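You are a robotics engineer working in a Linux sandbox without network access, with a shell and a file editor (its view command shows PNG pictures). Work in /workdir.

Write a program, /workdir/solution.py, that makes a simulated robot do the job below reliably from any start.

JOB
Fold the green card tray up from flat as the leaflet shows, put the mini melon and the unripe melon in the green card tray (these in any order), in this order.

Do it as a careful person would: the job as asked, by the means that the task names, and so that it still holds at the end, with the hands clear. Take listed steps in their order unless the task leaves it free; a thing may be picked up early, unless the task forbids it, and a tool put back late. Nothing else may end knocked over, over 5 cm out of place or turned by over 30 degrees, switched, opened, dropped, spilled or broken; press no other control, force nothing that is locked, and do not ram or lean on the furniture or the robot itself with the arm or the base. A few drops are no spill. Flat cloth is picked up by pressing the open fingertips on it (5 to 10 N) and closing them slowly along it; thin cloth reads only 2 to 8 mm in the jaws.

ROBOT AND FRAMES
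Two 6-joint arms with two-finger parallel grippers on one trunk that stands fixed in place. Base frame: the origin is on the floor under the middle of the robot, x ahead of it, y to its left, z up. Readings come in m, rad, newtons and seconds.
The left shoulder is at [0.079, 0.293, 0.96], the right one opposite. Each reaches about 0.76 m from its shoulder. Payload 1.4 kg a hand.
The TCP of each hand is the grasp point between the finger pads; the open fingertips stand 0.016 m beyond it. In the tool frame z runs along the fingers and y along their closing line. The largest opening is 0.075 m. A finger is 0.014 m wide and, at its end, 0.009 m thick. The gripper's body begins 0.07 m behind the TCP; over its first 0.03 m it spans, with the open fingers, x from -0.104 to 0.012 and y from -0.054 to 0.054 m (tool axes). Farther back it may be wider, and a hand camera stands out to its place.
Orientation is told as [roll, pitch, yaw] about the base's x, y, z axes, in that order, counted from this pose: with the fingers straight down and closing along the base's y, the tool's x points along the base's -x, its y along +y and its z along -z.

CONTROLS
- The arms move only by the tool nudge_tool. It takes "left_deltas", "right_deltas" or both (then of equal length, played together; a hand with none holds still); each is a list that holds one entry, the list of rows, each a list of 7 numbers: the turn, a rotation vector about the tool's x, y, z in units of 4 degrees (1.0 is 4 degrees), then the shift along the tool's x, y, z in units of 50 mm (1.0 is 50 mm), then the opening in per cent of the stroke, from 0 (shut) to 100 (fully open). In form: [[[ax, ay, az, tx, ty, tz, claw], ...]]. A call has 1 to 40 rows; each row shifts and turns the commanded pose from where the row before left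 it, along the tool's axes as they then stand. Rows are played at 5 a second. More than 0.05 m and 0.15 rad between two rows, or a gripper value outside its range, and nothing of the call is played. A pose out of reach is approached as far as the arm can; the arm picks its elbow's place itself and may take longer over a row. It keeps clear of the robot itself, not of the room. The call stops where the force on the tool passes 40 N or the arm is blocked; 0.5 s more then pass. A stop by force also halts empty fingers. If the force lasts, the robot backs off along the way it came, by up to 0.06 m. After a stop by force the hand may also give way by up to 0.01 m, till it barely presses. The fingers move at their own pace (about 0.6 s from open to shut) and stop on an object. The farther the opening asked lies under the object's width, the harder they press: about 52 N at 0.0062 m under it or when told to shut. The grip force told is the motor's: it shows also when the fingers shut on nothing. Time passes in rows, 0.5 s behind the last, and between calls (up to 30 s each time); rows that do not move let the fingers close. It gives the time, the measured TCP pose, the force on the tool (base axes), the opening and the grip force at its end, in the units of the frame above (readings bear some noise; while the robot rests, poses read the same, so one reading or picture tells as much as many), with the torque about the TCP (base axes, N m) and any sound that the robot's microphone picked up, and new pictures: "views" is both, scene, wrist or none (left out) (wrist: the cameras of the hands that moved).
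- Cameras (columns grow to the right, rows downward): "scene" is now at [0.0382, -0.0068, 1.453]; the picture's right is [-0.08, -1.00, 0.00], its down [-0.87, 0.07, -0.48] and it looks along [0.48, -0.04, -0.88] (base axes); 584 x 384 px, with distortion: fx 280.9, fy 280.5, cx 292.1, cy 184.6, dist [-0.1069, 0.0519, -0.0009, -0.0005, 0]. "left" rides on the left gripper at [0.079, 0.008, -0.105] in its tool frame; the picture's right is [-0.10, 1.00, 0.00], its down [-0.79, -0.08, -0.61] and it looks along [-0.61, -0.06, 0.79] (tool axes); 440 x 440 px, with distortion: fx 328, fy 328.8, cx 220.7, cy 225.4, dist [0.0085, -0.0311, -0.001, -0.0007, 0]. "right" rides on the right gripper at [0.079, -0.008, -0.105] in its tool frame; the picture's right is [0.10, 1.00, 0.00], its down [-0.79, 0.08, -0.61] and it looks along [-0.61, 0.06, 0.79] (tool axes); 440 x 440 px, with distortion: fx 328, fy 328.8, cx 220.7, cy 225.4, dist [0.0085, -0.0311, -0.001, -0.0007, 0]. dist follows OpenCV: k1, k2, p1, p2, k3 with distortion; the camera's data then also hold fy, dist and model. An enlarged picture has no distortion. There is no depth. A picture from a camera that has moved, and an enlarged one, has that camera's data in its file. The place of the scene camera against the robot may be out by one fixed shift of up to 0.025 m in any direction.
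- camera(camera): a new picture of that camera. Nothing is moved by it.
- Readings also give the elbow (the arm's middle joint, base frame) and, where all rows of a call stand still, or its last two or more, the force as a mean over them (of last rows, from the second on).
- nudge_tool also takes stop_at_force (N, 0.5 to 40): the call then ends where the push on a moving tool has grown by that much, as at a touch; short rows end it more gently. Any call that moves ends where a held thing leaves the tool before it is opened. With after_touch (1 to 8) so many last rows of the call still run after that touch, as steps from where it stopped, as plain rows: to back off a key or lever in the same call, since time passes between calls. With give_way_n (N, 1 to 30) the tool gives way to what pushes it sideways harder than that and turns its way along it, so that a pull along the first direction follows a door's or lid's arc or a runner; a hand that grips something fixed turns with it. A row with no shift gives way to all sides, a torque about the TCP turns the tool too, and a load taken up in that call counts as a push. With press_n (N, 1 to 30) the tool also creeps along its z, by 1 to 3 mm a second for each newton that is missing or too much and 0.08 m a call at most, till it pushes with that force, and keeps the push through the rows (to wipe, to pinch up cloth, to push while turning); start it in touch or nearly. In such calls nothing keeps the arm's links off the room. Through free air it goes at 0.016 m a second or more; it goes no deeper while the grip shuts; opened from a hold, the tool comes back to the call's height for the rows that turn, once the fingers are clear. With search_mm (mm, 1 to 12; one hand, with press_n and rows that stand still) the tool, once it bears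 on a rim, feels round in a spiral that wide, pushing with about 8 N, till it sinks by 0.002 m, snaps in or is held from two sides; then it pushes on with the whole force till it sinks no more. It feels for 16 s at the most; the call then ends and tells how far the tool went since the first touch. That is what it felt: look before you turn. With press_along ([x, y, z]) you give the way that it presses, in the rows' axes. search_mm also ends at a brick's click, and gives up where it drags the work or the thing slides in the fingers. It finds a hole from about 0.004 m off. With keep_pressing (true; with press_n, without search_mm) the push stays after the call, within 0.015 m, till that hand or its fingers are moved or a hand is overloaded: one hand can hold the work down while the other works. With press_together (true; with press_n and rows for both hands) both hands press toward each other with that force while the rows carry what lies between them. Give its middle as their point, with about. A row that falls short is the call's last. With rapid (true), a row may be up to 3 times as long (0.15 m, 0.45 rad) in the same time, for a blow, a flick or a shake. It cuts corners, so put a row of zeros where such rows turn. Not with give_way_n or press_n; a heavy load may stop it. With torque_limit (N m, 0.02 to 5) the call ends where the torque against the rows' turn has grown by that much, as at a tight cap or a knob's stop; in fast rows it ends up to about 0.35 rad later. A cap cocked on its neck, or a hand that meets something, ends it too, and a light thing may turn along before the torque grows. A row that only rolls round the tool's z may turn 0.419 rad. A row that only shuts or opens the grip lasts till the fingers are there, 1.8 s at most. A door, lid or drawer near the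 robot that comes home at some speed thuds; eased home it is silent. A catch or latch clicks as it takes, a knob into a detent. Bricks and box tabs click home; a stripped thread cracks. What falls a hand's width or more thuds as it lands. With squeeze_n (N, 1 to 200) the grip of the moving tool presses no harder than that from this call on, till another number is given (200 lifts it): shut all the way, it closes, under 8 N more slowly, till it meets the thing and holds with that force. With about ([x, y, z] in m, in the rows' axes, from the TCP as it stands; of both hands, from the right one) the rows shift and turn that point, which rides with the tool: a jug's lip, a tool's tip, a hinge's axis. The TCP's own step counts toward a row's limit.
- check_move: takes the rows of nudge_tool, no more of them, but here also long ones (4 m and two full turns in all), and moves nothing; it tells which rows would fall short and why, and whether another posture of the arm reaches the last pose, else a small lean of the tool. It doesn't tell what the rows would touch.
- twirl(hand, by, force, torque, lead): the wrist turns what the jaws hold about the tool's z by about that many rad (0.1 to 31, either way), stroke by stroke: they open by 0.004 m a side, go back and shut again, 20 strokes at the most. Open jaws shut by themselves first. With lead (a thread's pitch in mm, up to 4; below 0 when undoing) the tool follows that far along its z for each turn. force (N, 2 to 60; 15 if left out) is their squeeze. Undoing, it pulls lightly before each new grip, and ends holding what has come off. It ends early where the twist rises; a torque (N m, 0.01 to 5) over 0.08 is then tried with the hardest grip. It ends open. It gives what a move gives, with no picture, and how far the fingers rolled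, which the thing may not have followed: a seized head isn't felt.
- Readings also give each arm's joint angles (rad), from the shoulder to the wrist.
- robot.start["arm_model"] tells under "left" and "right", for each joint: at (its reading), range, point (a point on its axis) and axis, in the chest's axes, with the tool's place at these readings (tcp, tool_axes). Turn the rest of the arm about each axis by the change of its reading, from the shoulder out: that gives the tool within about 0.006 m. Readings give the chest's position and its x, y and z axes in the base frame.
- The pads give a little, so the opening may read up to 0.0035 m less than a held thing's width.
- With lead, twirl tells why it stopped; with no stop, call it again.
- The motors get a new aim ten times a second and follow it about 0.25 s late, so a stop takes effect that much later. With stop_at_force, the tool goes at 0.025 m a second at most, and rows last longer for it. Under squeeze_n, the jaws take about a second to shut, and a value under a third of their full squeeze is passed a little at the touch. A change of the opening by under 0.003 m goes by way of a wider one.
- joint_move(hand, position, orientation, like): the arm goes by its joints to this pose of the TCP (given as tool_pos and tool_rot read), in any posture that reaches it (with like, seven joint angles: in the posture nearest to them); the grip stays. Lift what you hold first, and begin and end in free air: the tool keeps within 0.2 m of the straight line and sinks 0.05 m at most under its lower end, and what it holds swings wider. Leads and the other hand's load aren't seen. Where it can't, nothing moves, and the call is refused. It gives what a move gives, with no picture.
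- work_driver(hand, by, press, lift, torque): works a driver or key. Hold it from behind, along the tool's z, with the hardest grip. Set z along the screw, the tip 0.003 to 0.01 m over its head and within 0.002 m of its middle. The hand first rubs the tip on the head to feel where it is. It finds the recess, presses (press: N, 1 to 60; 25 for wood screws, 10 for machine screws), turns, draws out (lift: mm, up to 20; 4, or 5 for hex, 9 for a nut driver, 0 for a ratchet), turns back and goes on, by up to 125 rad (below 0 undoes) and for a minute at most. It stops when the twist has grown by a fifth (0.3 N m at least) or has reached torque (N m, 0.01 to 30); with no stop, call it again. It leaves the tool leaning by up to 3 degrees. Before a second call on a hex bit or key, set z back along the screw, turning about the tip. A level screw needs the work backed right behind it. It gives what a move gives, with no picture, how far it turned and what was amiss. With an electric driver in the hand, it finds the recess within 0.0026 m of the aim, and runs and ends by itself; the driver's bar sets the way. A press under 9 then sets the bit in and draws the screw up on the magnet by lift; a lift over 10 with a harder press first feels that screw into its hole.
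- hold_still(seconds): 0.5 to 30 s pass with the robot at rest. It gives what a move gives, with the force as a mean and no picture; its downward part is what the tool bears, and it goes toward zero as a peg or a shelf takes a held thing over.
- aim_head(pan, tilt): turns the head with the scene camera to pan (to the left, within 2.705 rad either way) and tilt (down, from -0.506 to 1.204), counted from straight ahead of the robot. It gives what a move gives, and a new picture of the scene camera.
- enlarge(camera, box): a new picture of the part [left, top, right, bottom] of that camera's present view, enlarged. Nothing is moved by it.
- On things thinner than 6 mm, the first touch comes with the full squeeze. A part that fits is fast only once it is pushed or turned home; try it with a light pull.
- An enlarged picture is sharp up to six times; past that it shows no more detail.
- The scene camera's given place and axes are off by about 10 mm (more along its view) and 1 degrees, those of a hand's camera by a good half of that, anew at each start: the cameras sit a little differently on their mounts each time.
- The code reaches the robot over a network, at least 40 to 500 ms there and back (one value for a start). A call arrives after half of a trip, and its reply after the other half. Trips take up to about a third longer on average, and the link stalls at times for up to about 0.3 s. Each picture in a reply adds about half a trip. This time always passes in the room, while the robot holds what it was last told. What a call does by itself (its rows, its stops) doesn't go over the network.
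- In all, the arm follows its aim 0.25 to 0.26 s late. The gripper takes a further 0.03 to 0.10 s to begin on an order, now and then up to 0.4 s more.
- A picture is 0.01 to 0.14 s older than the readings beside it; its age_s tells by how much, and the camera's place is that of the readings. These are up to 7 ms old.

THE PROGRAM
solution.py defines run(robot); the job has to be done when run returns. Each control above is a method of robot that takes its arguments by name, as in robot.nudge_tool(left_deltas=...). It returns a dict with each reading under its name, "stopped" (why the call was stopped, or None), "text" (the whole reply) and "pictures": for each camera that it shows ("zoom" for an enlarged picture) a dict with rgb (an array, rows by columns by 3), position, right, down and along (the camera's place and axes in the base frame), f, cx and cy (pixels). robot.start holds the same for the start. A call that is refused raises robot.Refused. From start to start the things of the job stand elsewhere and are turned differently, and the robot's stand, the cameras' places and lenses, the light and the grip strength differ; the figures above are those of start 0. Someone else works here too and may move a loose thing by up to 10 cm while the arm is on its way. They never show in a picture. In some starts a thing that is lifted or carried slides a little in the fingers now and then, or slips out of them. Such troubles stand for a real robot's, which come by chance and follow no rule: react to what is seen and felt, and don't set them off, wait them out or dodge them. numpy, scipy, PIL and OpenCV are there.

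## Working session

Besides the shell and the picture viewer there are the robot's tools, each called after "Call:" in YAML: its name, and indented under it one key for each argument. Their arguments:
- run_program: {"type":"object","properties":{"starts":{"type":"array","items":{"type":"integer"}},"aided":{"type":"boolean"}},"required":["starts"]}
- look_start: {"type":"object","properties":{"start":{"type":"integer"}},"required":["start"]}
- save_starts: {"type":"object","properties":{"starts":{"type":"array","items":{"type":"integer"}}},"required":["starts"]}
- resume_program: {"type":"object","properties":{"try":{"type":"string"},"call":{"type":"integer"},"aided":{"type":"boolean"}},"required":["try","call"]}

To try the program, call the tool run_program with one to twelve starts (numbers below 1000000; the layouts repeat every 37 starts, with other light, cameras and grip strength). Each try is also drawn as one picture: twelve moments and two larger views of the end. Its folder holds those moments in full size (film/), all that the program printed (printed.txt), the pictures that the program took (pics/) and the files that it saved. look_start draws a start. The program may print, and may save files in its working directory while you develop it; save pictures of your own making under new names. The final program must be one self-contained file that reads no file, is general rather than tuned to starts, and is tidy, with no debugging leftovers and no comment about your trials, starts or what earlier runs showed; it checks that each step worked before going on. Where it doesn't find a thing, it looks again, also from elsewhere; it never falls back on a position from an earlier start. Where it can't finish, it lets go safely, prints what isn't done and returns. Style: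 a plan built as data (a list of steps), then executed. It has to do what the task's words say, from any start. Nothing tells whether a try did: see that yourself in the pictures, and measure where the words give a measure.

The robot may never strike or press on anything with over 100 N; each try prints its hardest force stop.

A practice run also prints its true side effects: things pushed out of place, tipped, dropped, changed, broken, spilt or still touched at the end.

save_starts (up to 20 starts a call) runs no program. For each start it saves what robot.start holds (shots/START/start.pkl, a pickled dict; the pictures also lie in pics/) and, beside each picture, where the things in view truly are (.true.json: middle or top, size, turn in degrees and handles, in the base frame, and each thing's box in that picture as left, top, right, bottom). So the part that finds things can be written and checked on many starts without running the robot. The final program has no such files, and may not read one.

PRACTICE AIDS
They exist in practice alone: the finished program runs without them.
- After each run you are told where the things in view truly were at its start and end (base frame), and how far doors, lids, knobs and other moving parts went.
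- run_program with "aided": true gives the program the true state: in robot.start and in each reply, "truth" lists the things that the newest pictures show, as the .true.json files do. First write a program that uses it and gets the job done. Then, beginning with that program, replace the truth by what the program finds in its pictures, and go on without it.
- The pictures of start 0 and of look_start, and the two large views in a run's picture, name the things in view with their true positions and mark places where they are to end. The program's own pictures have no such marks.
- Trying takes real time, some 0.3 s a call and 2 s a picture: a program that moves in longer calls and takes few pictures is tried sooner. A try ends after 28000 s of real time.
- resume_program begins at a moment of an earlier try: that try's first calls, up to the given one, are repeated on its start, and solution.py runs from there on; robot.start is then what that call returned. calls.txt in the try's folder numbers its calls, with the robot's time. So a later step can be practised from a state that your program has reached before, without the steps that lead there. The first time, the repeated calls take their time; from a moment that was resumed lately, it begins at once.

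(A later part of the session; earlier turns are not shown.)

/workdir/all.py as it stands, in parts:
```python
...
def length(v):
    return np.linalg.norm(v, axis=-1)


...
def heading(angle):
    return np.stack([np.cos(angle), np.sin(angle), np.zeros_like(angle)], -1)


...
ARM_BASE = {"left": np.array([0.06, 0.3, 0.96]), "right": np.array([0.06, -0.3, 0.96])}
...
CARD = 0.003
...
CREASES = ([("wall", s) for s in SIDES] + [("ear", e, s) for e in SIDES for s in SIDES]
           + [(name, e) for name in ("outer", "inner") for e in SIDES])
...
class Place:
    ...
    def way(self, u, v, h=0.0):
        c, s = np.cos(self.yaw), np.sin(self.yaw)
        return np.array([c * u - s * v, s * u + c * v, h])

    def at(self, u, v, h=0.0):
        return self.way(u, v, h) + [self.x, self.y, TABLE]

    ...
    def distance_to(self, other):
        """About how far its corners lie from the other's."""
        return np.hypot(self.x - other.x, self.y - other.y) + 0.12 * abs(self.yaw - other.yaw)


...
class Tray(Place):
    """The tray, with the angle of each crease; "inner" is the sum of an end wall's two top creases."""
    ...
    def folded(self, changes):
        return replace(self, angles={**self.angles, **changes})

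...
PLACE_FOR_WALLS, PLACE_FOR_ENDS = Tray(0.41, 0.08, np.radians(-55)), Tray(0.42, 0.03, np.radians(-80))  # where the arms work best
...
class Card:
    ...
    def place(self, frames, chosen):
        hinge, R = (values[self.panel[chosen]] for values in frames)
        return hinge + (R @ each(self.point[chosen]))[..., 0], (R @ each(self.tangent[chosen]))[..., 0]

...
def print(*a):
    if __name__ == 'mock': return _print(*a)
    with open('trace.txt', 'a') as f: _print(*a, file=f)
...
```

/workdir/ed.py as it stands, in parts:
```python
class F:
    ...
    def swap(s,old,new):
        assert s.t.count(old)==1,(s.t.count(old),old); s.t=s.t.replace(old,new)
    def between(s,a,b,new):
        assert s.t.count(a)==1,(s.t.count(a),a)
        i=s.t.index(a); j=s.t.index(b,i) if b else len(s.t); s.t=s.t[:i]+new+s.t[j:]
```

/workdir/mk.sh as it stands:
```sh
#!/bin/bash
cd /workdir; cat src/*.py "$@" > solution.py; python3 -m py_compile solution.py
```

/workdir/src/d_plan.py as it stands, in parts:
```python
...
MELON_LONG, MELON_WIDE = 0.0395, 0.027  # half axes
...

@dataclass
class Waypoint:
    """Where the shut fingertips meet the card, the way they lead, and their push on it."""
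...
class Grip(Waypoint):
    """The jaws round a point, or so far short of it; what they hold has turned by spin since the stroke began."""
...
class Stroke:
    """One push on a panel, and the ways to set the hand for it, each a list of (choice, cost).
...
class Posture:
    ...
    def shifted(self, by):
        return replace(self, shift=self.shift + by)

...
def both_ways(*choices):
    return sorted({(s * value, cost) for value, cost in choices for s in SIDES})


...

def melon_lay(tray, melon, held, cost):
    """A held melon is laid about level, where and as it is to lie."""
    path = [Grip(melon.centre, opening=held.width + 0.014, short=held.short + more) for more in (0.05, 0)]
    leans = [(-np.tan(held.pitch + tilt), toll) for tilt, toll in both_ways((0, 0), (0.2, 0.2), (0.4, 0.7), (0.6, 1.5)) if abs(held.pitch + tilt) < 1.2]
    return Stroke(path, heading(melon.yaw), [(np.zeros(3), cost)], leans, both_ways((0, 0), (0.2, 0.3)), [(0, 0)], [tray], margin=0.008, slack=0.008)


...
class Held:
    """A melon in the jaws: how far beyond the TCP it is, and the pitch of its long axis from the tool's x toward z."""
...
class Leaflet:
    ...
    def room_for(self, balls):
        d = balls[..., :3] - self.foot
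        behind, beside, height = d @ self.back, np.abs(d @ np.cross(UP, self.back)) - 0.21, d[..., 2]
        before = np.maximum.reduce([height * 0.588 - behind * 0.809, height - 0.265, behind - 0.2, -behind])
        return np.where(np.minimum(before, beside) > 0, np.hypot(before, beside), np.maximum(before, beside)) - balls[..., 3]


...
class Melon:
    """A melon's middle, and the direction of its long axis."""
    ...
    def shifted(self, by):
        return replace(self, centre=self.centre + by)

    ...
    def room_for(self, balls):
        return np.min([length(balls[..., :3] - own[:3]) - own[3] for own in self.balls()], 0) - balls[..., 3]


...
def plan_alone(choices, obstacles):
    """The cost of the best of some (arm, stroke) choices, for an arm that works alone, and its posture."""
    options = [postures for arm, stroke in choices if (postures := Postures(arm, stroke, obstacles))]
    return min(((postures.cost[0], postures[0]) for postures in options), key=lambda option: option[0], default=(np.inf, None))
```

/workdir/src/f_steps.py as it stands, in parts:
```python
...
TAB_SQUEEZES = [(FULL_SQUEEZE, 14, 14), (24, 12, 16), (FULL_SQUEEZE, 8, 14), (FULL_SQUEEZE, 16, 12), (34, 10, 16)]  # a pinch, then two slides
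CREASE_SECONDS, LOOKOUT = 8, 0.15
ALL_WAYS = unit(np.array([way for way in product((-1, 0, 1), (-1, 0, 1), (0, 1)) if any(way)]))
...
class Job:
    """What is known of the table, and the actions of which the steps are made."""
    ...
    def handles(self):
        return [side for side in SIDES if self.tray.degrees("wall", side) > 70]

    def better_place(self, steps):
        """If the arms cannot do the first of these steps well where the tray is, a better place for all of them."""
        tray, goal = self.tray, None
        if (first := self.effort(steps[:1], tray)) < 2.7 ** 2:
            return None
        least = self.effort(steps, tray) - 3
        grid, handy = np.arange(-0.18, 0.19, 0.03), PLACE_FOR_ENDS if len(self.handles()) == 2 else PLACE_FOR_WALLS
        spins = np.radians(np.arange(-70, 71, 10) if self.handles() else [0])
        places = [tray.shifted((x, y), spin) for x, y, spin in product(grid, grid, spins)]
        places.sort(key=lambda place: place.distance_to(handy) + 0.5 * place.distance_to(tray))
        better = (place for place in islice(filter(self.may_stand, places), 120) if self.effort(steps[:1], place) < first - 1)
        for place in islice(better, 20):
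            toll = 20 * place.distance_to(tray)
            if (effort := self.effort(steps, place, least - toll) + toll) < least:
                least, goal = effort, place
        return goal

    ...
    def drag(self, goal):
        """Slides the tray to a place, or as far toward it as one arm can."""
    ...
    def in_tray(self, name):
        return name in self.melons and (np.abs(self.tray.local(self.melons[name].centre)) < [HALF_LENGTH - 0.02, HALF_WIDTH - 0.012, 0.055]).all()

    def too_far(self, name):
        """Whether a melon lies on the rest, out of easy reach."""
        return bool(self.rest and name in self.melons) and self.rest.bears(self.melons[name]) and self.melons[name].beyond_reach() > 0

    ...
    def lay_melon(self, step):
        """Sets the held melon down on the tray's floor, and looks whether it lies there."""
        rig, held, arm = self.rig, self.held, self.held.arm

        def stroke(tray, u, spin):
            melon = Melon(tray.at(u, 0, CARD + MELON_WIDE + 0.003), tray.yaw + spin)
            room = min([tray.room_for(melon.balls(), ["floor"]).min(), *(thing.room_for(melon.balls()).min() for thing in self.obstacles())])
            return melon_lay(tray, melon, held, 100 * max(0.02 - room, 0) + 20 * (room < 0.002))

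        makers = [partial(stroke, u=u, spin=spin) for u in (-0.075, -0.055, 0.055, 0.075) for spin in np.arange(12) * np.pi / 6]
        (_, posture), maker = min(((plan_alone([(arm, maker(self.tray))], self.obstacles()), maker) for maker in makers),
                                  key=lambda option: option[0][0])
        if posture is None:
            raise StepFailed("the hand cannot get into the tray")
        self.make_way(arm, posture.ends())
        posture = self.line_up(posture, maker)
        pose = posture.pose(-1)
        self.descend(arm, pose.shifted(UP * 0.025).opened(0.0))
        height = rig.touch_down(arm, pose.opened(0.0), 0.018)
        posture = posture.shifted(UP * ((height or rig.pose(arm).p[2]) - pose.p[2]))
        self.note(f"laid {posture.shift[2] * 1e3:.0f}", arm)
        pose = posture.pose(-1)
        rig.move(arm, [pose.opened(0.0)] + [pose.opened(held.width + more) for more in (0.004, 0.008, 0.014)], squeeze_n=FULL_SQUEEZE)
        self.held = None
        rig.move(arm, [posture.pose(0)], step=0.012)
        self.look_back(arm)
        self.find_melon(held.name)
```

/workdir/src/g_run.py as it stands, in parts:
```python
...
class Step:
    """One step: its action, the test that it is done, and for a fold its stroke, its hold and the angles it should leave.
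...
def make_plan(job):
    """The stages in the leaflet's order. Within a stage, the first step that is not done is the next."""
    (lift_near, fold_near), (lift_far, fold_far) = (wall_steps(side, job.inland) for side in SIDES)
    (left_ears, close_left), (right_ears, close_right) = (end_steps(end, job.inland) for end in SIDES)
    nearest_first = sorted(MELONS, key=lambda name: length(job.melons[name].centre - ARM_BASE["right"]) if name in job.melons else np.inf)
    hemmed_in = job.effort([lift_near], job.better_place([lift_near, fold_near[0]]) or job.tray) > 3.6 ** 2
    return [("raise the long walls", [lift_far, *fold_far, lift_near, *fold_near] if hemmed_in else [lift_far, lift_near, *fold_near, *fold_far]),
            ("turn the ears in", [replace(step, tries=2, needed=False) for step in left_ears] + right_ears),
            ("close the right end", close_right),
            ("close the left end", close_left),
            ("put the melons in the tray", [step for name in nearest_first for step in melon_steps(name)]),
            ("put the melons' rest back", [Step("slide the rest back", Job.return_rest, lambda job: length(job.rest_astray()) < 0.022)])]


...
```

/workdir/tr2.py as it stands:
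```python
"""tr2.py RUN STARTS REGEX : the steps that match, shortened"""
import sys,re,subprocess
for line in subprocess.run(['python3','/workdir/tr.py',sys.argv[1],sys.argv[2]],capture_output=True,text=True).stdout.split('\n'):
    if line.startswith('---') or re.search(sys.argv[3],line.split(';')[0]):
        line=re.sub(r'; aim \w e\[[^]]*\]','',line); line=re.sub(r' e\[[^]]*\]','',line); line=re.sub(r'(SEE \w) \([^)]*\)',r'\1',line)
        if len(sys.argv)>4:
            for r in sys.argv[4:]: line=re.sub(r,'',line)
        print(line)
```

View /workdir/shots/1/pics/000_scene.png

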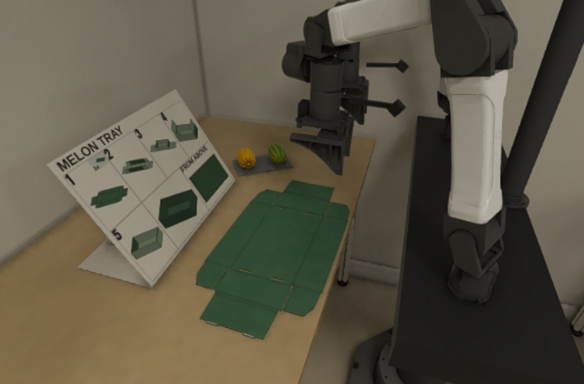

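```bash
cd /workdir; for s in 38 43 45 56 50; do echo "--- $s"; python3 tr2.py 051 $s 'near long wall|drag' 'SEE l|aim' 2>/dev/null | cut -c1-150 | head -32; done
```

```text
--- 38
--- 38
#47 drag to (.477,.128,-92) W;  W2,15 [+1 E1,-2] s.92W off 9mm
#64 drag SWING .095 (.401,.105,-48) W; hold [93 -2] l at [-94 -7 -1] z(-.05,.13) x-22; STOP #81 row17 r 40N;  W2,14 [+1 E1,-2] s.93W off 8mm
#89 drag to (.467,.137,-87) W
#89 drag SWING .095 (.418,.115,-62) W; hold [93 -1] l at [-95 -6 -0] z(-.03,.14) x-77; STOP #104 row17 r 40N;  W2,14 [+1 E0,-2] s.94W off 10mm
#111 drag to (.453,.165,-83) W;  W2,14 [-1 E0,0 O2 I-1(t-0)] s.91W off 10mm
#126 drag SWING .095 (.414,.143,-58) W; hold [93 1] l at [-95 -7 -0] z(-.03,.14) x-77; STOP #141 row14 r 40N;  W3,15 [-1 E0,0 O2 I-1(t-0)] s.93W off 1
#175 drag to (.457,.171,-82) W;  W1,14 [+1 E1,1] s.94W off 11mm
#188 drag SWING .095 (.418,.155,-57) W; hold [94 -1] l at [-95 -7 -0] z(-.03,.14) x-78;  W3,14 s.94W off 11mm
#211 drag to (.452,.188,-77) W;  W1,14 [+1 E0,2] s.94W off 10mm
#226 drag SWING .095 (.413,.167,-52) W; hold [93 1] l at [-96 -7 -0] z(-.03,.14) x-78; STOP #241 row13 r 40N;  W3,14 s.93W off 10mm
#249 drag to (.454,.145,-76) W;  W2,14 s.92W off 9mm
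#264 drag SWING .095 (.411,.133,-51) W; hold [92 -2] l at [-96 -7 -0] z(-.03,.14) x-78;  W3,14 s.94W off 11mm
#490 drag to (.394,.152,-90) W;  W91,54 [-1 E94,100] [+1 E96,2 O1 I-3(t-0)] s.85W off 12mm
--- 43
--- 43
#23 drag to (.425,.147,-82) W;  W0,-1 s.79W off 5mm
#62 drag to (.473,.162,-87) W;  W0,15 s.79W off 3mm
#79 drag SWING .095 (.427,.154,-61) W; hold [96 -2] l at [-93 -2 -0] z(-.03,.14) x-78;  W-1,13 s.90W off 9mm
#102 drag to (.517,.154,-79) W;  W-1,14 [-1 E1,-1] [+1 E1,2] s.84W off 7mm
#117 drag SWING .095 (.470,.143,-52) W; hold [90 -2] l at [-94 -2 1] z(.10,.16) x-33; STOP #132 row14 r 40N;  W-1,13 [-1 E0,-1 O0 I-3(t0)] [+1 E2,2] s
#140 drag to (.485,.178,-76) W;  W-1,13 [-1 E0,-1 O0 I-3(t0)] [+1 E2,2] s.81W off 6mm
#155 drag SWING .095 (.464,.144,-51) W;  r s.68W off 7mm ; hold [91 -2] l at [-94 -2 1] z(.10,.16) x-33; STOP #172 row18 l 40N;  W-1,13 [-1 E0,-1 O1 I
#221 drag to (.398,.131,-79) W;  l O-+4;  W91,13 [-1 E-31,-1 O3 I-4(t-0)] [+1 E-35,3] s.72W off 5mm W-+5
#351 drag to (.400,.164,-88) W;  l s.70W off 2mm W-+6 W+-6 E-+-4 O-+5;  W94,67 [-1 E93,95 O5 I-3(t-0)] [+1 E95,-3 O4 I-1(t-0)] s.79W off 4mm O-+5
--- 45
--- 45
#23 drag to (.518,.061,-98) W;  W1,-1 [+1 E0,-2] s.92W off 8mm
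#36 drag SWING .095 (.451,.065,-52) W; hold [92 1] l at [-97 -3 4] z(.07,.18) x-66; STOP #51 row12 r 40N;  W2,-1 [-1 E2,0] [+1 E0,-2] s.88W off 7mm
#58 drag to (.526,.076,-96) W
#58 drag SWING .095 (.447,.065,-51) W; hold [92 -0] l at [-97 -3 3] z(.07,.18) x-66; STOP #74 row19 l 40N;  W2,-2 [-1 E3,0] [+1 E-1,-2] s.91W off 8mm
#82 drag to (.530,.145,-88) W;  W0,-2 [-1 E3,0] [+1 E-1,-2] s.94W off 9mm
#97 drag SWING .095 (.470,.112,-43) W;  l E--+4; hold [96 0] l at [-99 -2 5] z(.07,.18) x-22; STOP #112 row15 r 40N;  W1,-1 [-1 E5,1] [+1 E-1,-2 O0 I-
#127 drag to (.532,.113,-84) W;  l E--+6;  W0,-2 [-1 E5,1] [+1 E-1,-2 O0 I-3(t-0)] s.92W off 9mm E--+5
#141 drag SWING .095 (.470,.084,-39) W;  r E--+6;  l E--+7; hold [94 -1] l at [-98 -3 3] z(.07,.18) x-66; STOP #156 row20 l 40N;  W1,-1 [-1 E7,0] [+1 
#164 drag to (.517,.104,-74) W
#164 drag SWING .095 (.475,.094,-49) W;  r E--+5;  l E--+5; hold [95 3] l at [-98 -3 4] z(.10,.16) x-76;  W3,-1 [-1 E6,0] [+1 E0,-1 O0 I-3(t-0)] s.90W
#187 drag to (.541,.035,-64) W;  l E--+6;  W2,0 [-1 E6,1 O2 I-1(t-0)] [+1 E1,-1 O2 I-2(t-0)] s.88W off 8mm E--+6
#202 drag SWING .095 (.481,-.009,-19) ; !! arms cannot reach that part of tray;  W3,0 [-1 E6,0 O3 I-1(t-0)] [+1 E2,0] E--+6
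#209 drag to (.501,.101,-64) W;  l E--+6;  W4,0 [-1 E6,1 O2 I-1(t-0)] [+1 E2,0 O2 I-2(t-0)] s.89W off 10mm E--+6
#222 drag SWING .095 (.483,.058,-40) W;  r E--+5;  l E--+5; hold [95 -0] l at [-98 -3 4] z(.10,.16) x-76; STOP #238 row16 l 40N;  W5,1 [-1 E6,0 O3 I-1
#246 drag to (.508,.074,-60) W
#246 drag SWING .095 (.477,.049,-35) W;  r W-+4 E--+6;  l W-+4 E--+5; hold [95 1] l at [-98 -2 2] z(-.03,.14) x-77;  W5,0 [-1 E6,1 O3 I-2(t-0)] [+1 E3
#369 drag to (.428,.091,-88) W;  W89,91 [-1 E-19,-25] [+1 E-19,-27 O2 I-2(t-0)] s.89W off 6mm
#452 drag to (.422,.097,-95) W;  W77,81 [-1 E95,96] [+1 E96,-25] s.75W off 7mm W--12
--- 56
--- 56
#23 drag to (.420,.192,-111) ;  W3,-3 [-1 E2,0] [+1 E-1,0] s.90W off 4mm
#36 drag SWING .095 (.473,.177,-139) ;  r W-+5; hold [96 -3] l at [-98 4 -1] z(.00,.00) x32;  W1,-3 [-1 E3,0] s.90W off 5mm
#59 drag to (.442,.162,-129) ;  W1,-3 [-1 E2,1] s.89W off 4mm
#74 drag to (.456,.117,-129) ;  W2,-2 [-1 E3,0] s.90W off 3mm
#87 drag SWING .095 (.489,.065,-174) ; hold [97 -2] l at [-98 3 -0] z(-.20,.21) x24;  W1,-2 [-1 E2,1] s.90W off 5mm
#221 drag to (.435,.149,-110) ;  W92,18 [-1 E-34,3] [+1 E-35,-2 O2 I-1(t-0)] s.85W off 5mm
#288 drag to (.431,.170,-93) W;  W82,89 [-1 E91,-11] [+1 E-33,-12] s.53W off 9mm W--10
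#363 drag to (.423,.175,-100) ;  W82,74 [-1 E89,89] [+1 E90,-11] s.80W off 4mm W--10
--- 50
--- 50
#44 drag to (.277,.055,-58) W;  W4,12 [+1 E0,-2] s.92W off 11mm W-+4
#89 drag to (.304,.200,-48) W;  W2,93 [-1 E0,-35] [+1 E-2,-34] s.93W off 10mm
#145 drag to (.386,.121,-38) W;  l E++-10;  W2,93 [-1 E1,-33] [+1 E0,-32] s.83W off 12mm E++-7
#196 drag to (.412,-.020,-56) ;  W24,93 [-1 E1,-33] [+1 E2,-26] s.88W off 10mm
#209 drag to (.422,-.037,-54) ;  W24,93 [-1 E1,-33] [+1 E1,-26] s.85W off 9mm
#247 drag to (.369,.068,-83) W;  r E+-+18; SEE r W86,94 [-1 E-15,-33] [+1 E2,-26 O-2 I-1(t0)] s.74W off 10mm E+-+17
#283 drag to (.335,.030,-82) W;  l E+-+10;  W80,95 [-1 E86,-33] [+1 E-3,-26 O-3 I-1(t0)] s.54W off 24mm W--8 E+-+10
#302 drag to (.325,.053,-80) W;  l s.89W off 10mm E+-+11;  W80,93 [-1 E87,-33] [+1 E-2,-26 O-2 I-1(t0)] s.82W off 9mm W--8 E+-+10
```

```bash
cd /workdir; for s in 38 43; do echo "--- $s"; python3 tr.py 051 $s 278 470 2>/dev/null | cut -c1-260 | head -24; done; echo; python3 tr.py 051 45 255 370 | cut -c1-260
```

```text
--- 38
--- 38
--- 43
--- 43

--- 45
```

```bash
cd /workdir; cat tr.py; python3 tr.py 051 38 | grep -n -i 'wall' | cut -c1-280 | head -20; echo;  python3 tr.py 051 43 | grep -n -i 'wall' | cut -c1-280 | head -14; echo;  python3 tr.py 051 45 | grep -n -i 'long wall' | cut -c1-280 | head -10
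```

```text
"""tr.py RUN STARTS [from-regex [to-regex]] : one line per step"""
import sys,re
run=sys.argv[1]
for s in sys.argv[2].split(','):
    t=open(f'/workdir/runs/{run}_start{s}/trace.txt').read()
    t=re.sub(r'\[-1 E[^]]* O-?[01] I-?[012](\(t-?[01]\))?\](?= ?\[\+1 E[^]]* O\d\d)','',t); t=re.sub(r' O-?[01] I-?[012](\(t-?[012]\))?','',t)
    t=re.sub(r'\. +',' ',t); t=t.replace('.]',']'); t=re.sub(r'\[ +','[',t); t=re.sub(r'(w\d+) \(0\.[0-9,.-]*\)',r'\1',t); t=re.sub(r' +',' ',t)
    if '-v' not in sys.argv: t=re.sub(r' ?s0\.[789]\d d\[[^]]*\]( off \d+mm)? ?',' ',t); t=re.sub(r' aim \w *\n','',t); t=re.sub(r' ?s(0\.\d\dW?) d\[[^]]*\]',r' s\1',t)
    t=re.sub(r'stopped in row (\d+) \((\w)\w+ hand\): the force on the tool passed its limit at (\d+) N[^\n]*',r'row\1 \2 \3N',t)
    t=re.sub(r'Trouble in trying to [^:]*:','!!',t); t=t.replace(' the ',' ').replace(' long wall',' W').replace('posture ','').replace('0.','.')
    steps=[re.sub(r'\n ?','; ',x.strip()) for x in t.split('== ')]
    a=[x for x in sys.argv[3:] if x!='-v']; on=not a
    print('---',s)
    for x in steps:
        if a and re.search(a[0],x): on=True
        if len(a)>1 and on and re.search(a[1],x): break
        if on: print(x[:900])
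34:#594 1275s raise outer wall of right end; hold [-37 1] r at [250 -0 -4] z(-.20,.00) x-90; pushed r [99 1 105] F[5 -5 1] w.2 (.383,.153,-91) W90,65 [+1 E94,97 O90 I27(t20)]; SEE r (.392,.154,-92) W89,68 [-1 E94,101 O-2 I4(t-0)] [+1 E93,99 O49 I15(t10)]
35:#610 1315s roll inner wall of right end over; hold [-37 0] r at [188 -1 93] z(-.00,.32) x-90; STOP #617 row29 r 45N; !! right hand was stopped: row29 r 45N; SEE l (.392,.153,-92) W89,68 [-1 E94,102 O-2 I4(t-0)] [+1 E93,99 O49 I53(t20)]
36:#628 1354s roll inner wall of right end over; hold [-79 2] r at [150 -1 94] z(.00,.00) x-90; STOP #642 row30 r 43N; !! right hand was stopped: row30 r 43N; SEE l (.392,.154,-92) W88,68 [-1 E94,102 O-2 I4(t-0)] [+1 E93,99 O48 I60(t21)]
37:#653 1417s roll inner wall of right end over; hold [-78 1] r at [144 -1 93] z(.00,.00) x-90; STOP #667 row30 r 44N; !! right hand was stopped: row30 r 44N; SEE l (.393,.155,-92) W88,68 [-1 E94,102 O-2 I3(t-0)] [+1 E93,99 O49 I61(t21)]
38:#678 1479s roll inner wall of right end over; hold [-78 3] r at [143 -1 93] z(.00,.00) x-90; STOP #692 row30 r 43N; !! right hand was stopped: row30 r 43N; SEE l (.393,.155,-92) W88,68 [-1 E94,101 O-2 I3(t-0)] [+1 E93,99 O49 I62(t21)] ; Stopped: could not roll inner wall of ri

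24:#411 942s raise outer wall of right end; aim r O-+7 O++6; hold [-40 3] r at [250 -3 2] z(-.19,.19) x-149; pushed r [96 -2 112] F[3 -4 -0] w.0 (.395,.159,-88) W92,82 [-1 E94,97] [+1 E94,95]; SEE r (.398,.163,-88) W93,81 [-1 E93,96 O7 I-1(t-0)] [+1 E93,94 O2 I4(t-0)] O-+7
27:#457 1060s raise outer wall of right end; aim r O-+7; hold [-40 2] r at [250 -3 4] z(-.19,.19) x-149; pushed r [97 -1 112] F[6 -5 2] w.0 (.395,.159,-88) W92,82 [+1 E94,94 O90 I29(t21)]; SEE r (.398,.163,-88) W93,81 [-1 E93,96 O7 I0(t-0)] [+1 E93,94 O51 I7(t10)] O-+7
28:#473 1103s roll inner wall of right end over; aim l O-+7; aim r O-+7; hold [-81 1] r at [190 -4 92] z(-.00,.17) x-90; pushed r [100 -3 30] F[1 -0 2] w31.4 (.395,.160,-88) W91,86 [+1 E91,90 O89 I154(t95)]; pinched r [105 -3 32] F[-3 1 2] w8.3 O9.3 I18.0(t69); pressed r [106 -3 
29:#530 1192s roll inner wall of right end over; !! arms cannot reach that part of tray; SEE l (.406,.164,-90) W92,83 [-1 E94,96 O5 I-1(t0)] [+1 E93,94 O88 I99(t78)] E+-+4 E+++5 O-+4 I+-56
30:#540 1231s roll inner wall of right end over; !! arms cannot reach that part of tray; SEE l (.406,.164,-90) W92,84 [-1 E94,96 O4 I-1(t0)] [+1 E93,94 O88 I101(t78)] E+-+4 E+++5 I+-54
31:#545 1251s roll inner wall of right end over; !! arms cannot reach that part of tray; SEE l (.406,.164,-90) W92,84 [-1 E94,96 O3 I-1(t0)] [+1 E93,94 O88 I104(t78)] E+-+4 E+++5 I+-52; Stopped: could not roll inner wall of right end over Not done: close right end; close left end
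```

```bash
cd /workdir; for s in 38 43 45 56; do python3 tr.py 051 $s | grep -E '(lift|fold|crease) (near|far) W' | sed -E 's/\[[-+]1 E[^]]*\]//g' | cut -c1-290 | head -8; echo; done
```

```text
#23 31s lift far W; hold [46 -26] l at [25 128 -3] z(.13,.10) x-1; at edge -4 dz -2 True l [28 140 -2] F[-3 6 6] w.1; lifted l [28 116 38] F[1 13 -2] w.1 (.431,.161,-91) W0,37 ; SEE l (.438,.162,-92) W3,15 
#149 361s lift near W; aim r W-+4; hold [3 25] r at [44 -137 -1] z(-.25,-.10) x-1; SHORT call 165 .9s for 6 rows; !! right hand did not get down to its place; SEE l (.448,.157,-82) W2,14 
#287 667s lift near W; hold [48 26] r at [75 -132 -3] z(-.13,-.10) x179; at edge 6 dz 1 True r [77 -136 5] F[-3 -3 -2] w.1; lifted r [77 -113 51] F[3 -14 2] w.1 (.423,.144,-69) W51,14 ; SEE r (.428,.145,-70) W24,13  
#313 707s fold near W; hold [53 26] r at [96 -131 11] z(-.36,.22) x34; pushed r [97 -40 40] F[1 -7 12] w.1 (.423,.144,-69) W142,14  ; pushed -3 r [96 -37 34] F[1 -6 17] w.1 (.423,.144,-69) W148,14  ; SEE r (.429,.146,-70) W90,14  
#328 742s fold far W; hold [-4 -29] l at [-71 124 -3] z(.37,-.09) x-92; pushed l [-67 53 26] F[-1 9 7] w.0 (.422,.145,-69) W90,111  ; pushed -1 l [-66 57 14] F[-0 9 7] w.0 (.422,.145,-69) W90,111  ; SEE l (.431,.145,-69) W88,67  
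#360 808s fold far W; hold [-4 -30] l at [-72 89 37] z(.37,-.09) x-92; pushed l [-67 53 24] F[-1 10 4] w.0 (.422,.145,-69) W90,112  ; pushed -1 l [-66 57 11] F[0 8 6] w.0 (.421,.145,-69) W90,112  ; SEE l (.431,.146,-69) W88,68  
#377 843s fold far W; hold [-4 -30] l at [-72 88 37] z(.37,-.09) x-92; pushed l [-67 53 23] F[-0 8 7] w.1 (.421,.146,-69) W90,111  ; pushed -1 l [-67 57 12] F[-0 8 5] w.1 (.421,.146,-69) W90,111  ; SEE l (.430,.147,-69) W88,68  
#394 877s fold far W; hold [-4 -30] l at [-72 88 37] z(.37,-.09) x-92; pushed l [-70 55 21] F[-0 8 4] w.0 (.421,.146,-69) W90,107  ; pushed -1 l [-70 59 9] F[-1 7 4] w.0 (.421,.146,-69) W90,107  ; SEE l (.430,.148,-69) W88,109   E++-4

#36 97s lift far W; aim r s.77W off 9mm ; hold [-2 -27] l at [2 131 -1] z(.13,.10) x-1; at edge 3 dz 1 True l [2 137 0] F[-2 2 7] w.0; lifted l [3 118 41] F[-0 13 -4] w.0 (.429,.152,-87) W0,38 ; SEE l (.434,.151,-87) W1,16
#180 437s lift near W; hold [6 -2] r at [16 -135 2] z(-.25,-.10) x178; at edge 6 dz 6 True r [19 -139 12] F[-0 -13 -0] w.1; lifted r [20 -114 59] F[4 -12 2] w.1 (.485,.155,-70) W53,15 ; SEE r (.487,.160,-69) W22,13  
#205 475s fold near W; hold [6 -3] r at [89 -126 15] z(-.36,.22) x35; pushed r [89 -36 44] F[1 -5 12] w.0 (.485,.155,-70) W141,15  ; pushed -2 r [89 -32 36] F[2 -8 16] w.0 (.485,.155,-70) W151,15  ; SEE r (.488,.161,-69) W92,13   O-+4
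#237 568s fold far W; hold [82 -28] l at [2 129 2] z(.37,.05) x-89; pushed l [-0 38 31] F[-0 7 8] w.0 (.400,.131,-77) W86,134  ; pushed -1 l [4 44 22] F[-4 4 10] w.0 (.400,.131,-77) W86,134  ; SEE l (.401,.135,-77) W89,77   O-+4
#267 651s crease far W again; aim l O-+4; hold [83 -24] l at [2 82 45] z(.20,-.10) x-91; pushed l [-2 33 35] F[-5 9 24] w.0 (.400,.131,-77) W86,136  ; pushed -5 l [-2 33 35] F[-5 9 24] w.0 (.400,.131,-77) W86,136  ; SEE l (.401,.135,-77) W89,79   O-+4
#280 682s crease far W again; aim l O-+4; hold [83 -24] l at [1 80 45] z(.20,-.10) x-91; pushed l [-3 33 34] F[-6 6 22] w.1 (.400,.132,-77) W86,136  ; pushed -5 l [-3 33 34] F[-6 6 22] w.1 (.400,.132,-77) W86,136  ; SEE l (.401,.136,-77) W89,79   O-+4

#120 281s lift far W; !! arms cannot reach that part of tray; SEE l (.528,.138,-84) W1,-1   E--+5
#269 660s lift far W; aim r W-+5 E--+5; aim l W-+5 E--+5 O-+4; hold [-84 -27] l at [-83 132 -3] z(-.00,.10) x-180; at edge 7 dz -2 True l [-82 135 -1] F[-1 4 2] w.0; lifted l [-80 119 40] F[1 9 -2] w.0 (.483,.067,-48) W0,40 ; SEE l (.488,.061,-48) W5,15   W-+5 E--+5 O-+5
#293 718s lift near W; aim l W-+5 E--+5 O-+4; aim r W-+5 E--+5; hold [2 -1] r at [44 -129 -4] z(-.13,-.10) x179; at edge 6 dz 0 True r [46 -133 4] F[0 -3 1] w.2; lifted r [45 -111 49] F[-1 -13 0] w.2 (.484,.066,-48) W49,15 ; SEE r (.486,.060,-48) W22,16   E--+4
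#321 768s fold near W; hold [1 -1] r at [66 -125 4] z(-.19,.23) x-177; pushed r [68 -35 32] F[1 -8 12] w.4 (.484,.066,-48) W140,15  ; pushed -2 r [68 -32 25] F[3 -8 17] w.4 (.484,.066,-48) W148,15  ; SEE r (.487,.062,-48) W89,15  
#337 801s fold far W; hold [-3 -27] l at [-75 131 3] z(.36,-.22) x-95; pushed l [-75 36 34] F[-1 7 10] w.0 (.484,.066,-48) W89,140  ; pushed -2 l [-75 33 28] F[-5 7 16] w.0 (.484,.066,-48) W89,148  ; SEE l (.488,.061,-48) W89,91  

#110 297s lift far W; !! right hand did not get where it was sent; SEE l (.494,.090,-150) W3,-1  
#134 344s lift far W; !! right hand did not get where it was sent; SEE l (.493,.089,-150) W3,0  
#156 388s lift far W; hold [47 -27] r at [76 126 -3] z(-.13,.10) x1; at edge 9 dz 1 True r [76 126 3] F[8 6 1] w.0; lifted r [75 107 46] F[3 9 -1] w.0 (.493,.086,-150) W0,44 ; SEE r (.493,.088,-150) W4,18   W-+4 E--+4
#179 430s lift near W; aim r W-+4 E--+4 E-++4; aim l W-+4 E--+4 E-++4; hold [46 24] l at [50 -130 -5] z(.00,-.10) x0; at edge 7 dz -0 True l [49 -133 2] F[0 -7 -2] w.0; lifted l [49 -114 48] F[3 -13 0] w.0 (.493,.086,-150) W47,19 ; SEE l (.493,.090,-150) W21,19   E-++4
#205 482s fold near W; aim l E-++4; hold [46 23] l at [-38 -124 3] z(.19,.23) x-3; pushed l [-38 -37 31] F[-3 -3 11] w.0 (.493,.087,-150) W140,19  ; pushed -2 l [-37 -33 25] F[-2 -7 18] w.0 (.493,.087,-150) W149,19  ; SEE l (.495,.089,-150) W92,18  
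#237 579s fold far W; hold [2 -30] r at [64 127 9] z(-.37,.05) x-91; pushed r [66 36 35] F[0 7 12] w.1 (.431,.139,-114) W93,138  ; pushed -2 r [65 34 30] F[3 7 18] w.1 (.431,.139,-114) W93,144  ; SEE r (.432,.140,-113) W92,88  
```

```bash
cd /workdir; python3 - <<'E'
from ed import F
with F('src/g_run.py') as f:
    f.swap("> 3.6 ** 2", "> 5.5 ** 2")
with F('src/d_plan.py') as f:
    f.between("def melon_lay(", "@dataclass\nclass Held", '''def melon_lay(tray, held, spin, others):
    """A held melon is laid about level and turned by spin, clear of the walls and the others, and best near an end."""
    melon = Melon(tray.at(0, 0, CARD + MELON_WIDE + 0.003), tray.yaw + spin)
    path = [Grip(melon.centre, opening=held.width + 0.014, short=held.short + more) for more in (0.05, 0)]
    spots = []
    for u, v in product(np.linspace(-0.075, 0.075, 9), (-0.02, 0, 0.02)):
        balls = melon.shifted(tray.way(u, v)).balls()
        room = np.min([tray.room_for(balls, ["floor"]), *(other.room_for(balls) for other in others)])
        spots.append((tray.way(u, v), 100 * max(0.018 - room, 0) + 20 * (room < 0.003) + 25 * max(0.055 - abs(u), 0) * (not others)))
    leans = [(-np.tan(held.pitch + tilt), toll) for tilt, toll in both_ways((0, 0), (0.2, 0.2), (0.4, 0.7), (0.6, 1.5)) if abs(held.pitch + tilt) < 1.2]
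    return Stroke(path, heading(melon.yaw), spots, leans, both_ways((0, 0), (0.2, 0.3)), [(0, 0)], [tray], margin=0.008, slack=0.008)


''')
with F('src/f_steps.py') as f:
    f.between("        def stroke(tray, u, spin):", "        (_, posture), maker = min(((plan_alone([(arm, maker(self.tray))]", '''        others = [melon for name, melon in self.melons.items() if self.in_tray(name)]
        makers = [partial(melon_lay, held=held, spin=spin, others=others) for spin in np.arange(18) * np.pi / 9]
''')
    f.swap("        rig, held, arm = self.rig, self.held, self.held.arm\n\n", "        rig, held, arm = self.rig, self.held, self.held.arm\n")
E
cat ed.py; grep -n "def lay_melon" -A12 src/f_steps.py
cat > t28.py <<'E'
import os; os.environ['OMP_NUM_THREADS']=os.environ['OPENBLAS_NUM_THREADS']='1'
from vlib import *
r=np.radians
def lay(t,held,others):
    c,p=min((plan_alone([('right',melon_lay(t,held,s,others))],others) for s in np.arange(18)*np.pi/9),key=lambda o:o[0])
    return c,(p and Melon(p.path[-1].point+p.shift,np.arctan2(*p.R[1::-1,0])))
def row(a):
    yaw,y=a; out=[]
    for x in(.38,.46):
        t=Tray(x,y,r(yaw)).folded({c:r(180 if c[0]=='inner' else 90) for c in CREASES})
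        for pitch,short in((0,0),(.5,.005),(-.5,.005)):
            h=Held('m','right',.053,short,pitch); c,m=lay(t,h,[]); d,n=lay(t,h,[m]) if m else (np.inf,None)
            out.append(f"{c:.1f}/{d:.1f}")
    return f'{yaw} y{y:+.2f} '+' '.join(out)
if __name__=='__main__':
    from multiprocessing import Pool
    t0=time.time()
    for l in Pool(2).imap(row,[(yaw,y) for yaw in(-110,-90,-65) for y in(-.04,.04,.1,.16,.2)]): print(l,flush=True)
    print(time.time()-t0)
E
python3 t28.py
```

```text
class F:
    def __init__(s,p): s.p='/workdir/'+p; s.t=open(s.p).read()
    def __enter__(s): return s
    def __exit__(s,e,*a):
        if e is None: open(s.p,'w').write(s.t)
    def swap(s,old,new):
        assert s.t.count(old)==1,(s.t.count(old),old); s.t=s.t.replace(old,new)
    def between(s,a,b,new):
        assert s.t.count(a)==1,(s.t.count(a),a)
        i=s.t.index(a); j=s.t.index(b,i) if b else len(s.t); s.t=s.t[:i]+new+s.t[j:]
598:    def lay_melon(self, step):
599-        """Sets the held melon down on the tray's floor, and looks whether it lies there."""
600-        rig, held, arm = self.rig, self.held, self.held.arm
601-        others = [melon for name, melon in self.melons.items() if self.in_tray(name)]
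602-        makers = [partial(melon_lay, held=held, spin=spin, others=others) for spin in np.arange(18) * np.pi / 9]
603-        (_, posture), maker = min(((plan_alone([(arm, maker(self.tray))], self.obstacles()), maker) for maker in makers),
604-                                  key=lambda option: option[0][0])
605-        if posture is None:
606-            raise StepFailed("the hand cannot get into the tray")
607-        self.make_way(arm, posture.ends())
608-        posture = self.line_up(posture, maker)
609-        pose = posture.pose(-1)
610-        self.descend(arm, pose.shifted(UP * 0.025).opened(0.0))
-110 y-0.04 0.0/0.2 0.7/1.6 0.0/0.0 0.0/0.5 1.1/2.4 0.0/0.0
-110 y+0.04 0.0/0.2 1.0/2.4 0.0/0.0 0.2/0.9 1.5/3.6 0.0/0.0
-110 y+0.10 0.2/0.7 1.5/2.8 0.0/0.0 0.2/2.4 2.4/26.8 0.0/0.3
-110 y+0.16 0.2/2.4 2.4/27.1 0.0/0.2 0.7/28.5 4.3/inf 0.0/25.8
-110 y+0.20 0.7/3.4 2.4/inf 0.0/1.7 1.5/30.0 inf/inf 0.0/27.2
-90 y-0.04 0.0/0.2 0.4/1.6 0.0/0.0 0.0/0.2 0.9/2.3 0.0/0.0
-90 y+0.04 0.0/0.2 0.9/2.2 0.0/0.0 0.2/0.7 1.7/1.7 0.0/0.0
-90 y+0.10 0.2/0.7 1.5/2.8 0.0/0.0 0.5/1.7 2.3/2.4 0.0/0.2
-90 y+0.16 0.2/1.8 2.4/26.8 0.0/0.2 0.7/4.0 inf/inf 0.0/1.3
-90 y+0.20 0.7/3.7 2.7/27.2 0.0/1.3 1.6/inf inf/inf 0.0/1.9
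-65 y-0.04 0.0/0.2 0.0/0.9 0.0/0.0 0.0/0.0 0.0/0.7 0.0/0.0
-65 y+0.04 0.0/0.2 0.4/0.7 0.0/0.0 0.4/0.7 0.0/2.2 0.0/0.0
-65 y+0.10 0.2/0.7 0.8/1.7 0.0/0.0 0.5/1.2 1.8/2.5 0.0/0.0
-65 y+0.16 0.5/1.2 1.6/2.4 0.0/0.0 1.2/2.9 inf/inf 0.1/0.4
-65 y+0.20 0.7/2.4 inf/inf 0.0/0.4 2.0/inf inf/inf 0.4/1.4
107.59474062919617
```

```bash
cd /workdir; python3 - <<'E'
from ed import F
with F('src/f_steps.py') as f:
    f.swap('''    def better_place(self, steps):''', '''    def places_around(self, spins=(0,)):
        grid = np.arange(-0.18, 0.19, 0.03)
        return [self.tray.shifted((x, y), spin) for x, y, spin in product(grid, grid, spins)]

    def better_place(self, steps):''')
    f.between("        grid, handy = np.arange", "        better = (place for", '''        handy = PLACE_FOR_ENDS if len(self.handles()) == 2 else PLACE_FOR_WALLS
        places = sorted(self.places_around(np.radians(np.arange(-70, 71, 10) if self.handles() else [0])),
                        key=lambda place: place.distance_to(handy) + 0.5 * place.distance_to(tray))
''')
    f.swap('''    def too_far(self, name):''', '''    def from_melon_arm(self, point):
        """How far a point is from the shoulder that is nearest to the melons."""
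        spot = self.rest_home.at(0, 0) if self.rest_home else point
        return length((point - min(ARM_BASE.values(), key=lambda base: length(base - spot)))[:2])

    def bring_tray(self, _):
        """Slides the folded tray to where the arm that takes the melons reaches all of its floor."""
        places = sorted(self.places_around(), key=lambda place: max(self.from_melon_arm(place.at(0, 0)), LAY_REACH - 0.025) + 0.3 * place.distance_to(self.tray))
        self.drag(next(filter(self.may_stand, places), self.tray))

    def too_far(self, name):''')
    f.swap("CREASE_SECONDS, LOOKOUT = 8, 0.15", "CREASE_SECONDS, LOOKOUT, LAY_REACH = 8, 0.15, 0.535")
with F('src/g_run.py') as f:
    f.swap('''length(job.melons[name].centre - ARM_BASE["right"]) if''', '''job.from_melon_arm(job.melons[name].centre) if''')
    f.swap('''            ("put the melons in the tray", [step''', '''            ("bring the tray within reach", [Step("slide the tray nearer", Job.bring_tray, lambda job: job.from_melon_arm(job.tray.at(0, 0)) < LAY_REACH, tries=2, needed=False)]),
            ("put the melons in the tray", [step''')
E
cat > e9.py <<'E'
_plan = make_plan
def make_plan(job):
    return [(t, [replace(s, tries=min(s.tries, 3)) for s in steps]) for t, steps in _plan(job)[-2:]]
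E
./mk.sh dev.py e9.py; timeout 550 python3 mock.py 0 4 5 11 14 18 21 34
```

```text
0 (0.282,0.058,-44)  145s cpu 50 costs  MOCK slide 100
4 (0.295,0.093,-48)  136s cpu 63 costs  MOCK slide 70
5 (0.314,0.112,-33)  144s cpu 35 costs  MOCK slide 60 ; ! draw the mini melon nearer on its rest: there is no room for the rest
11 (0.393,0.092,-30)  166s cpu 49 costs  MOCK slide 130 ; ! draw the unripe melon nearer on its rest: no hand can reach the melons' rest ; MOCK slide 20 ; MOCK slide 148
14 (0.303,0.242,-56)  139s cpu 41 costs  MOCK slide 100
18 (0.357,0.153,-55)  143s cpu 56 costs  MOCK slide 100
21 (0.410,0.066,-60)  110s cpu 32 costs  ! draw the unripe melon nearer on its rest: there is no room for the rest
34 (0.355,0.251,-13)  145s cpu 47 costs  MOCK slide 120 ; ! draw the mini melon nearer on its rest: no hand can reach the melons' rest
```

```bash
cd /workdir; ./mk.sh dev.py; nohup python3 mock.py 1 6 8 10 19 26 32 13 0 5 11 34 21 4 18 2 3 7 9 12 15 16 17 20 22 23 24 25 27 28 29 30 31 33 35 36 > mock_all.txt 2>&1 &
sleep 8; ./mk.sh dev.py e9.py
```

```text
(no output)
```

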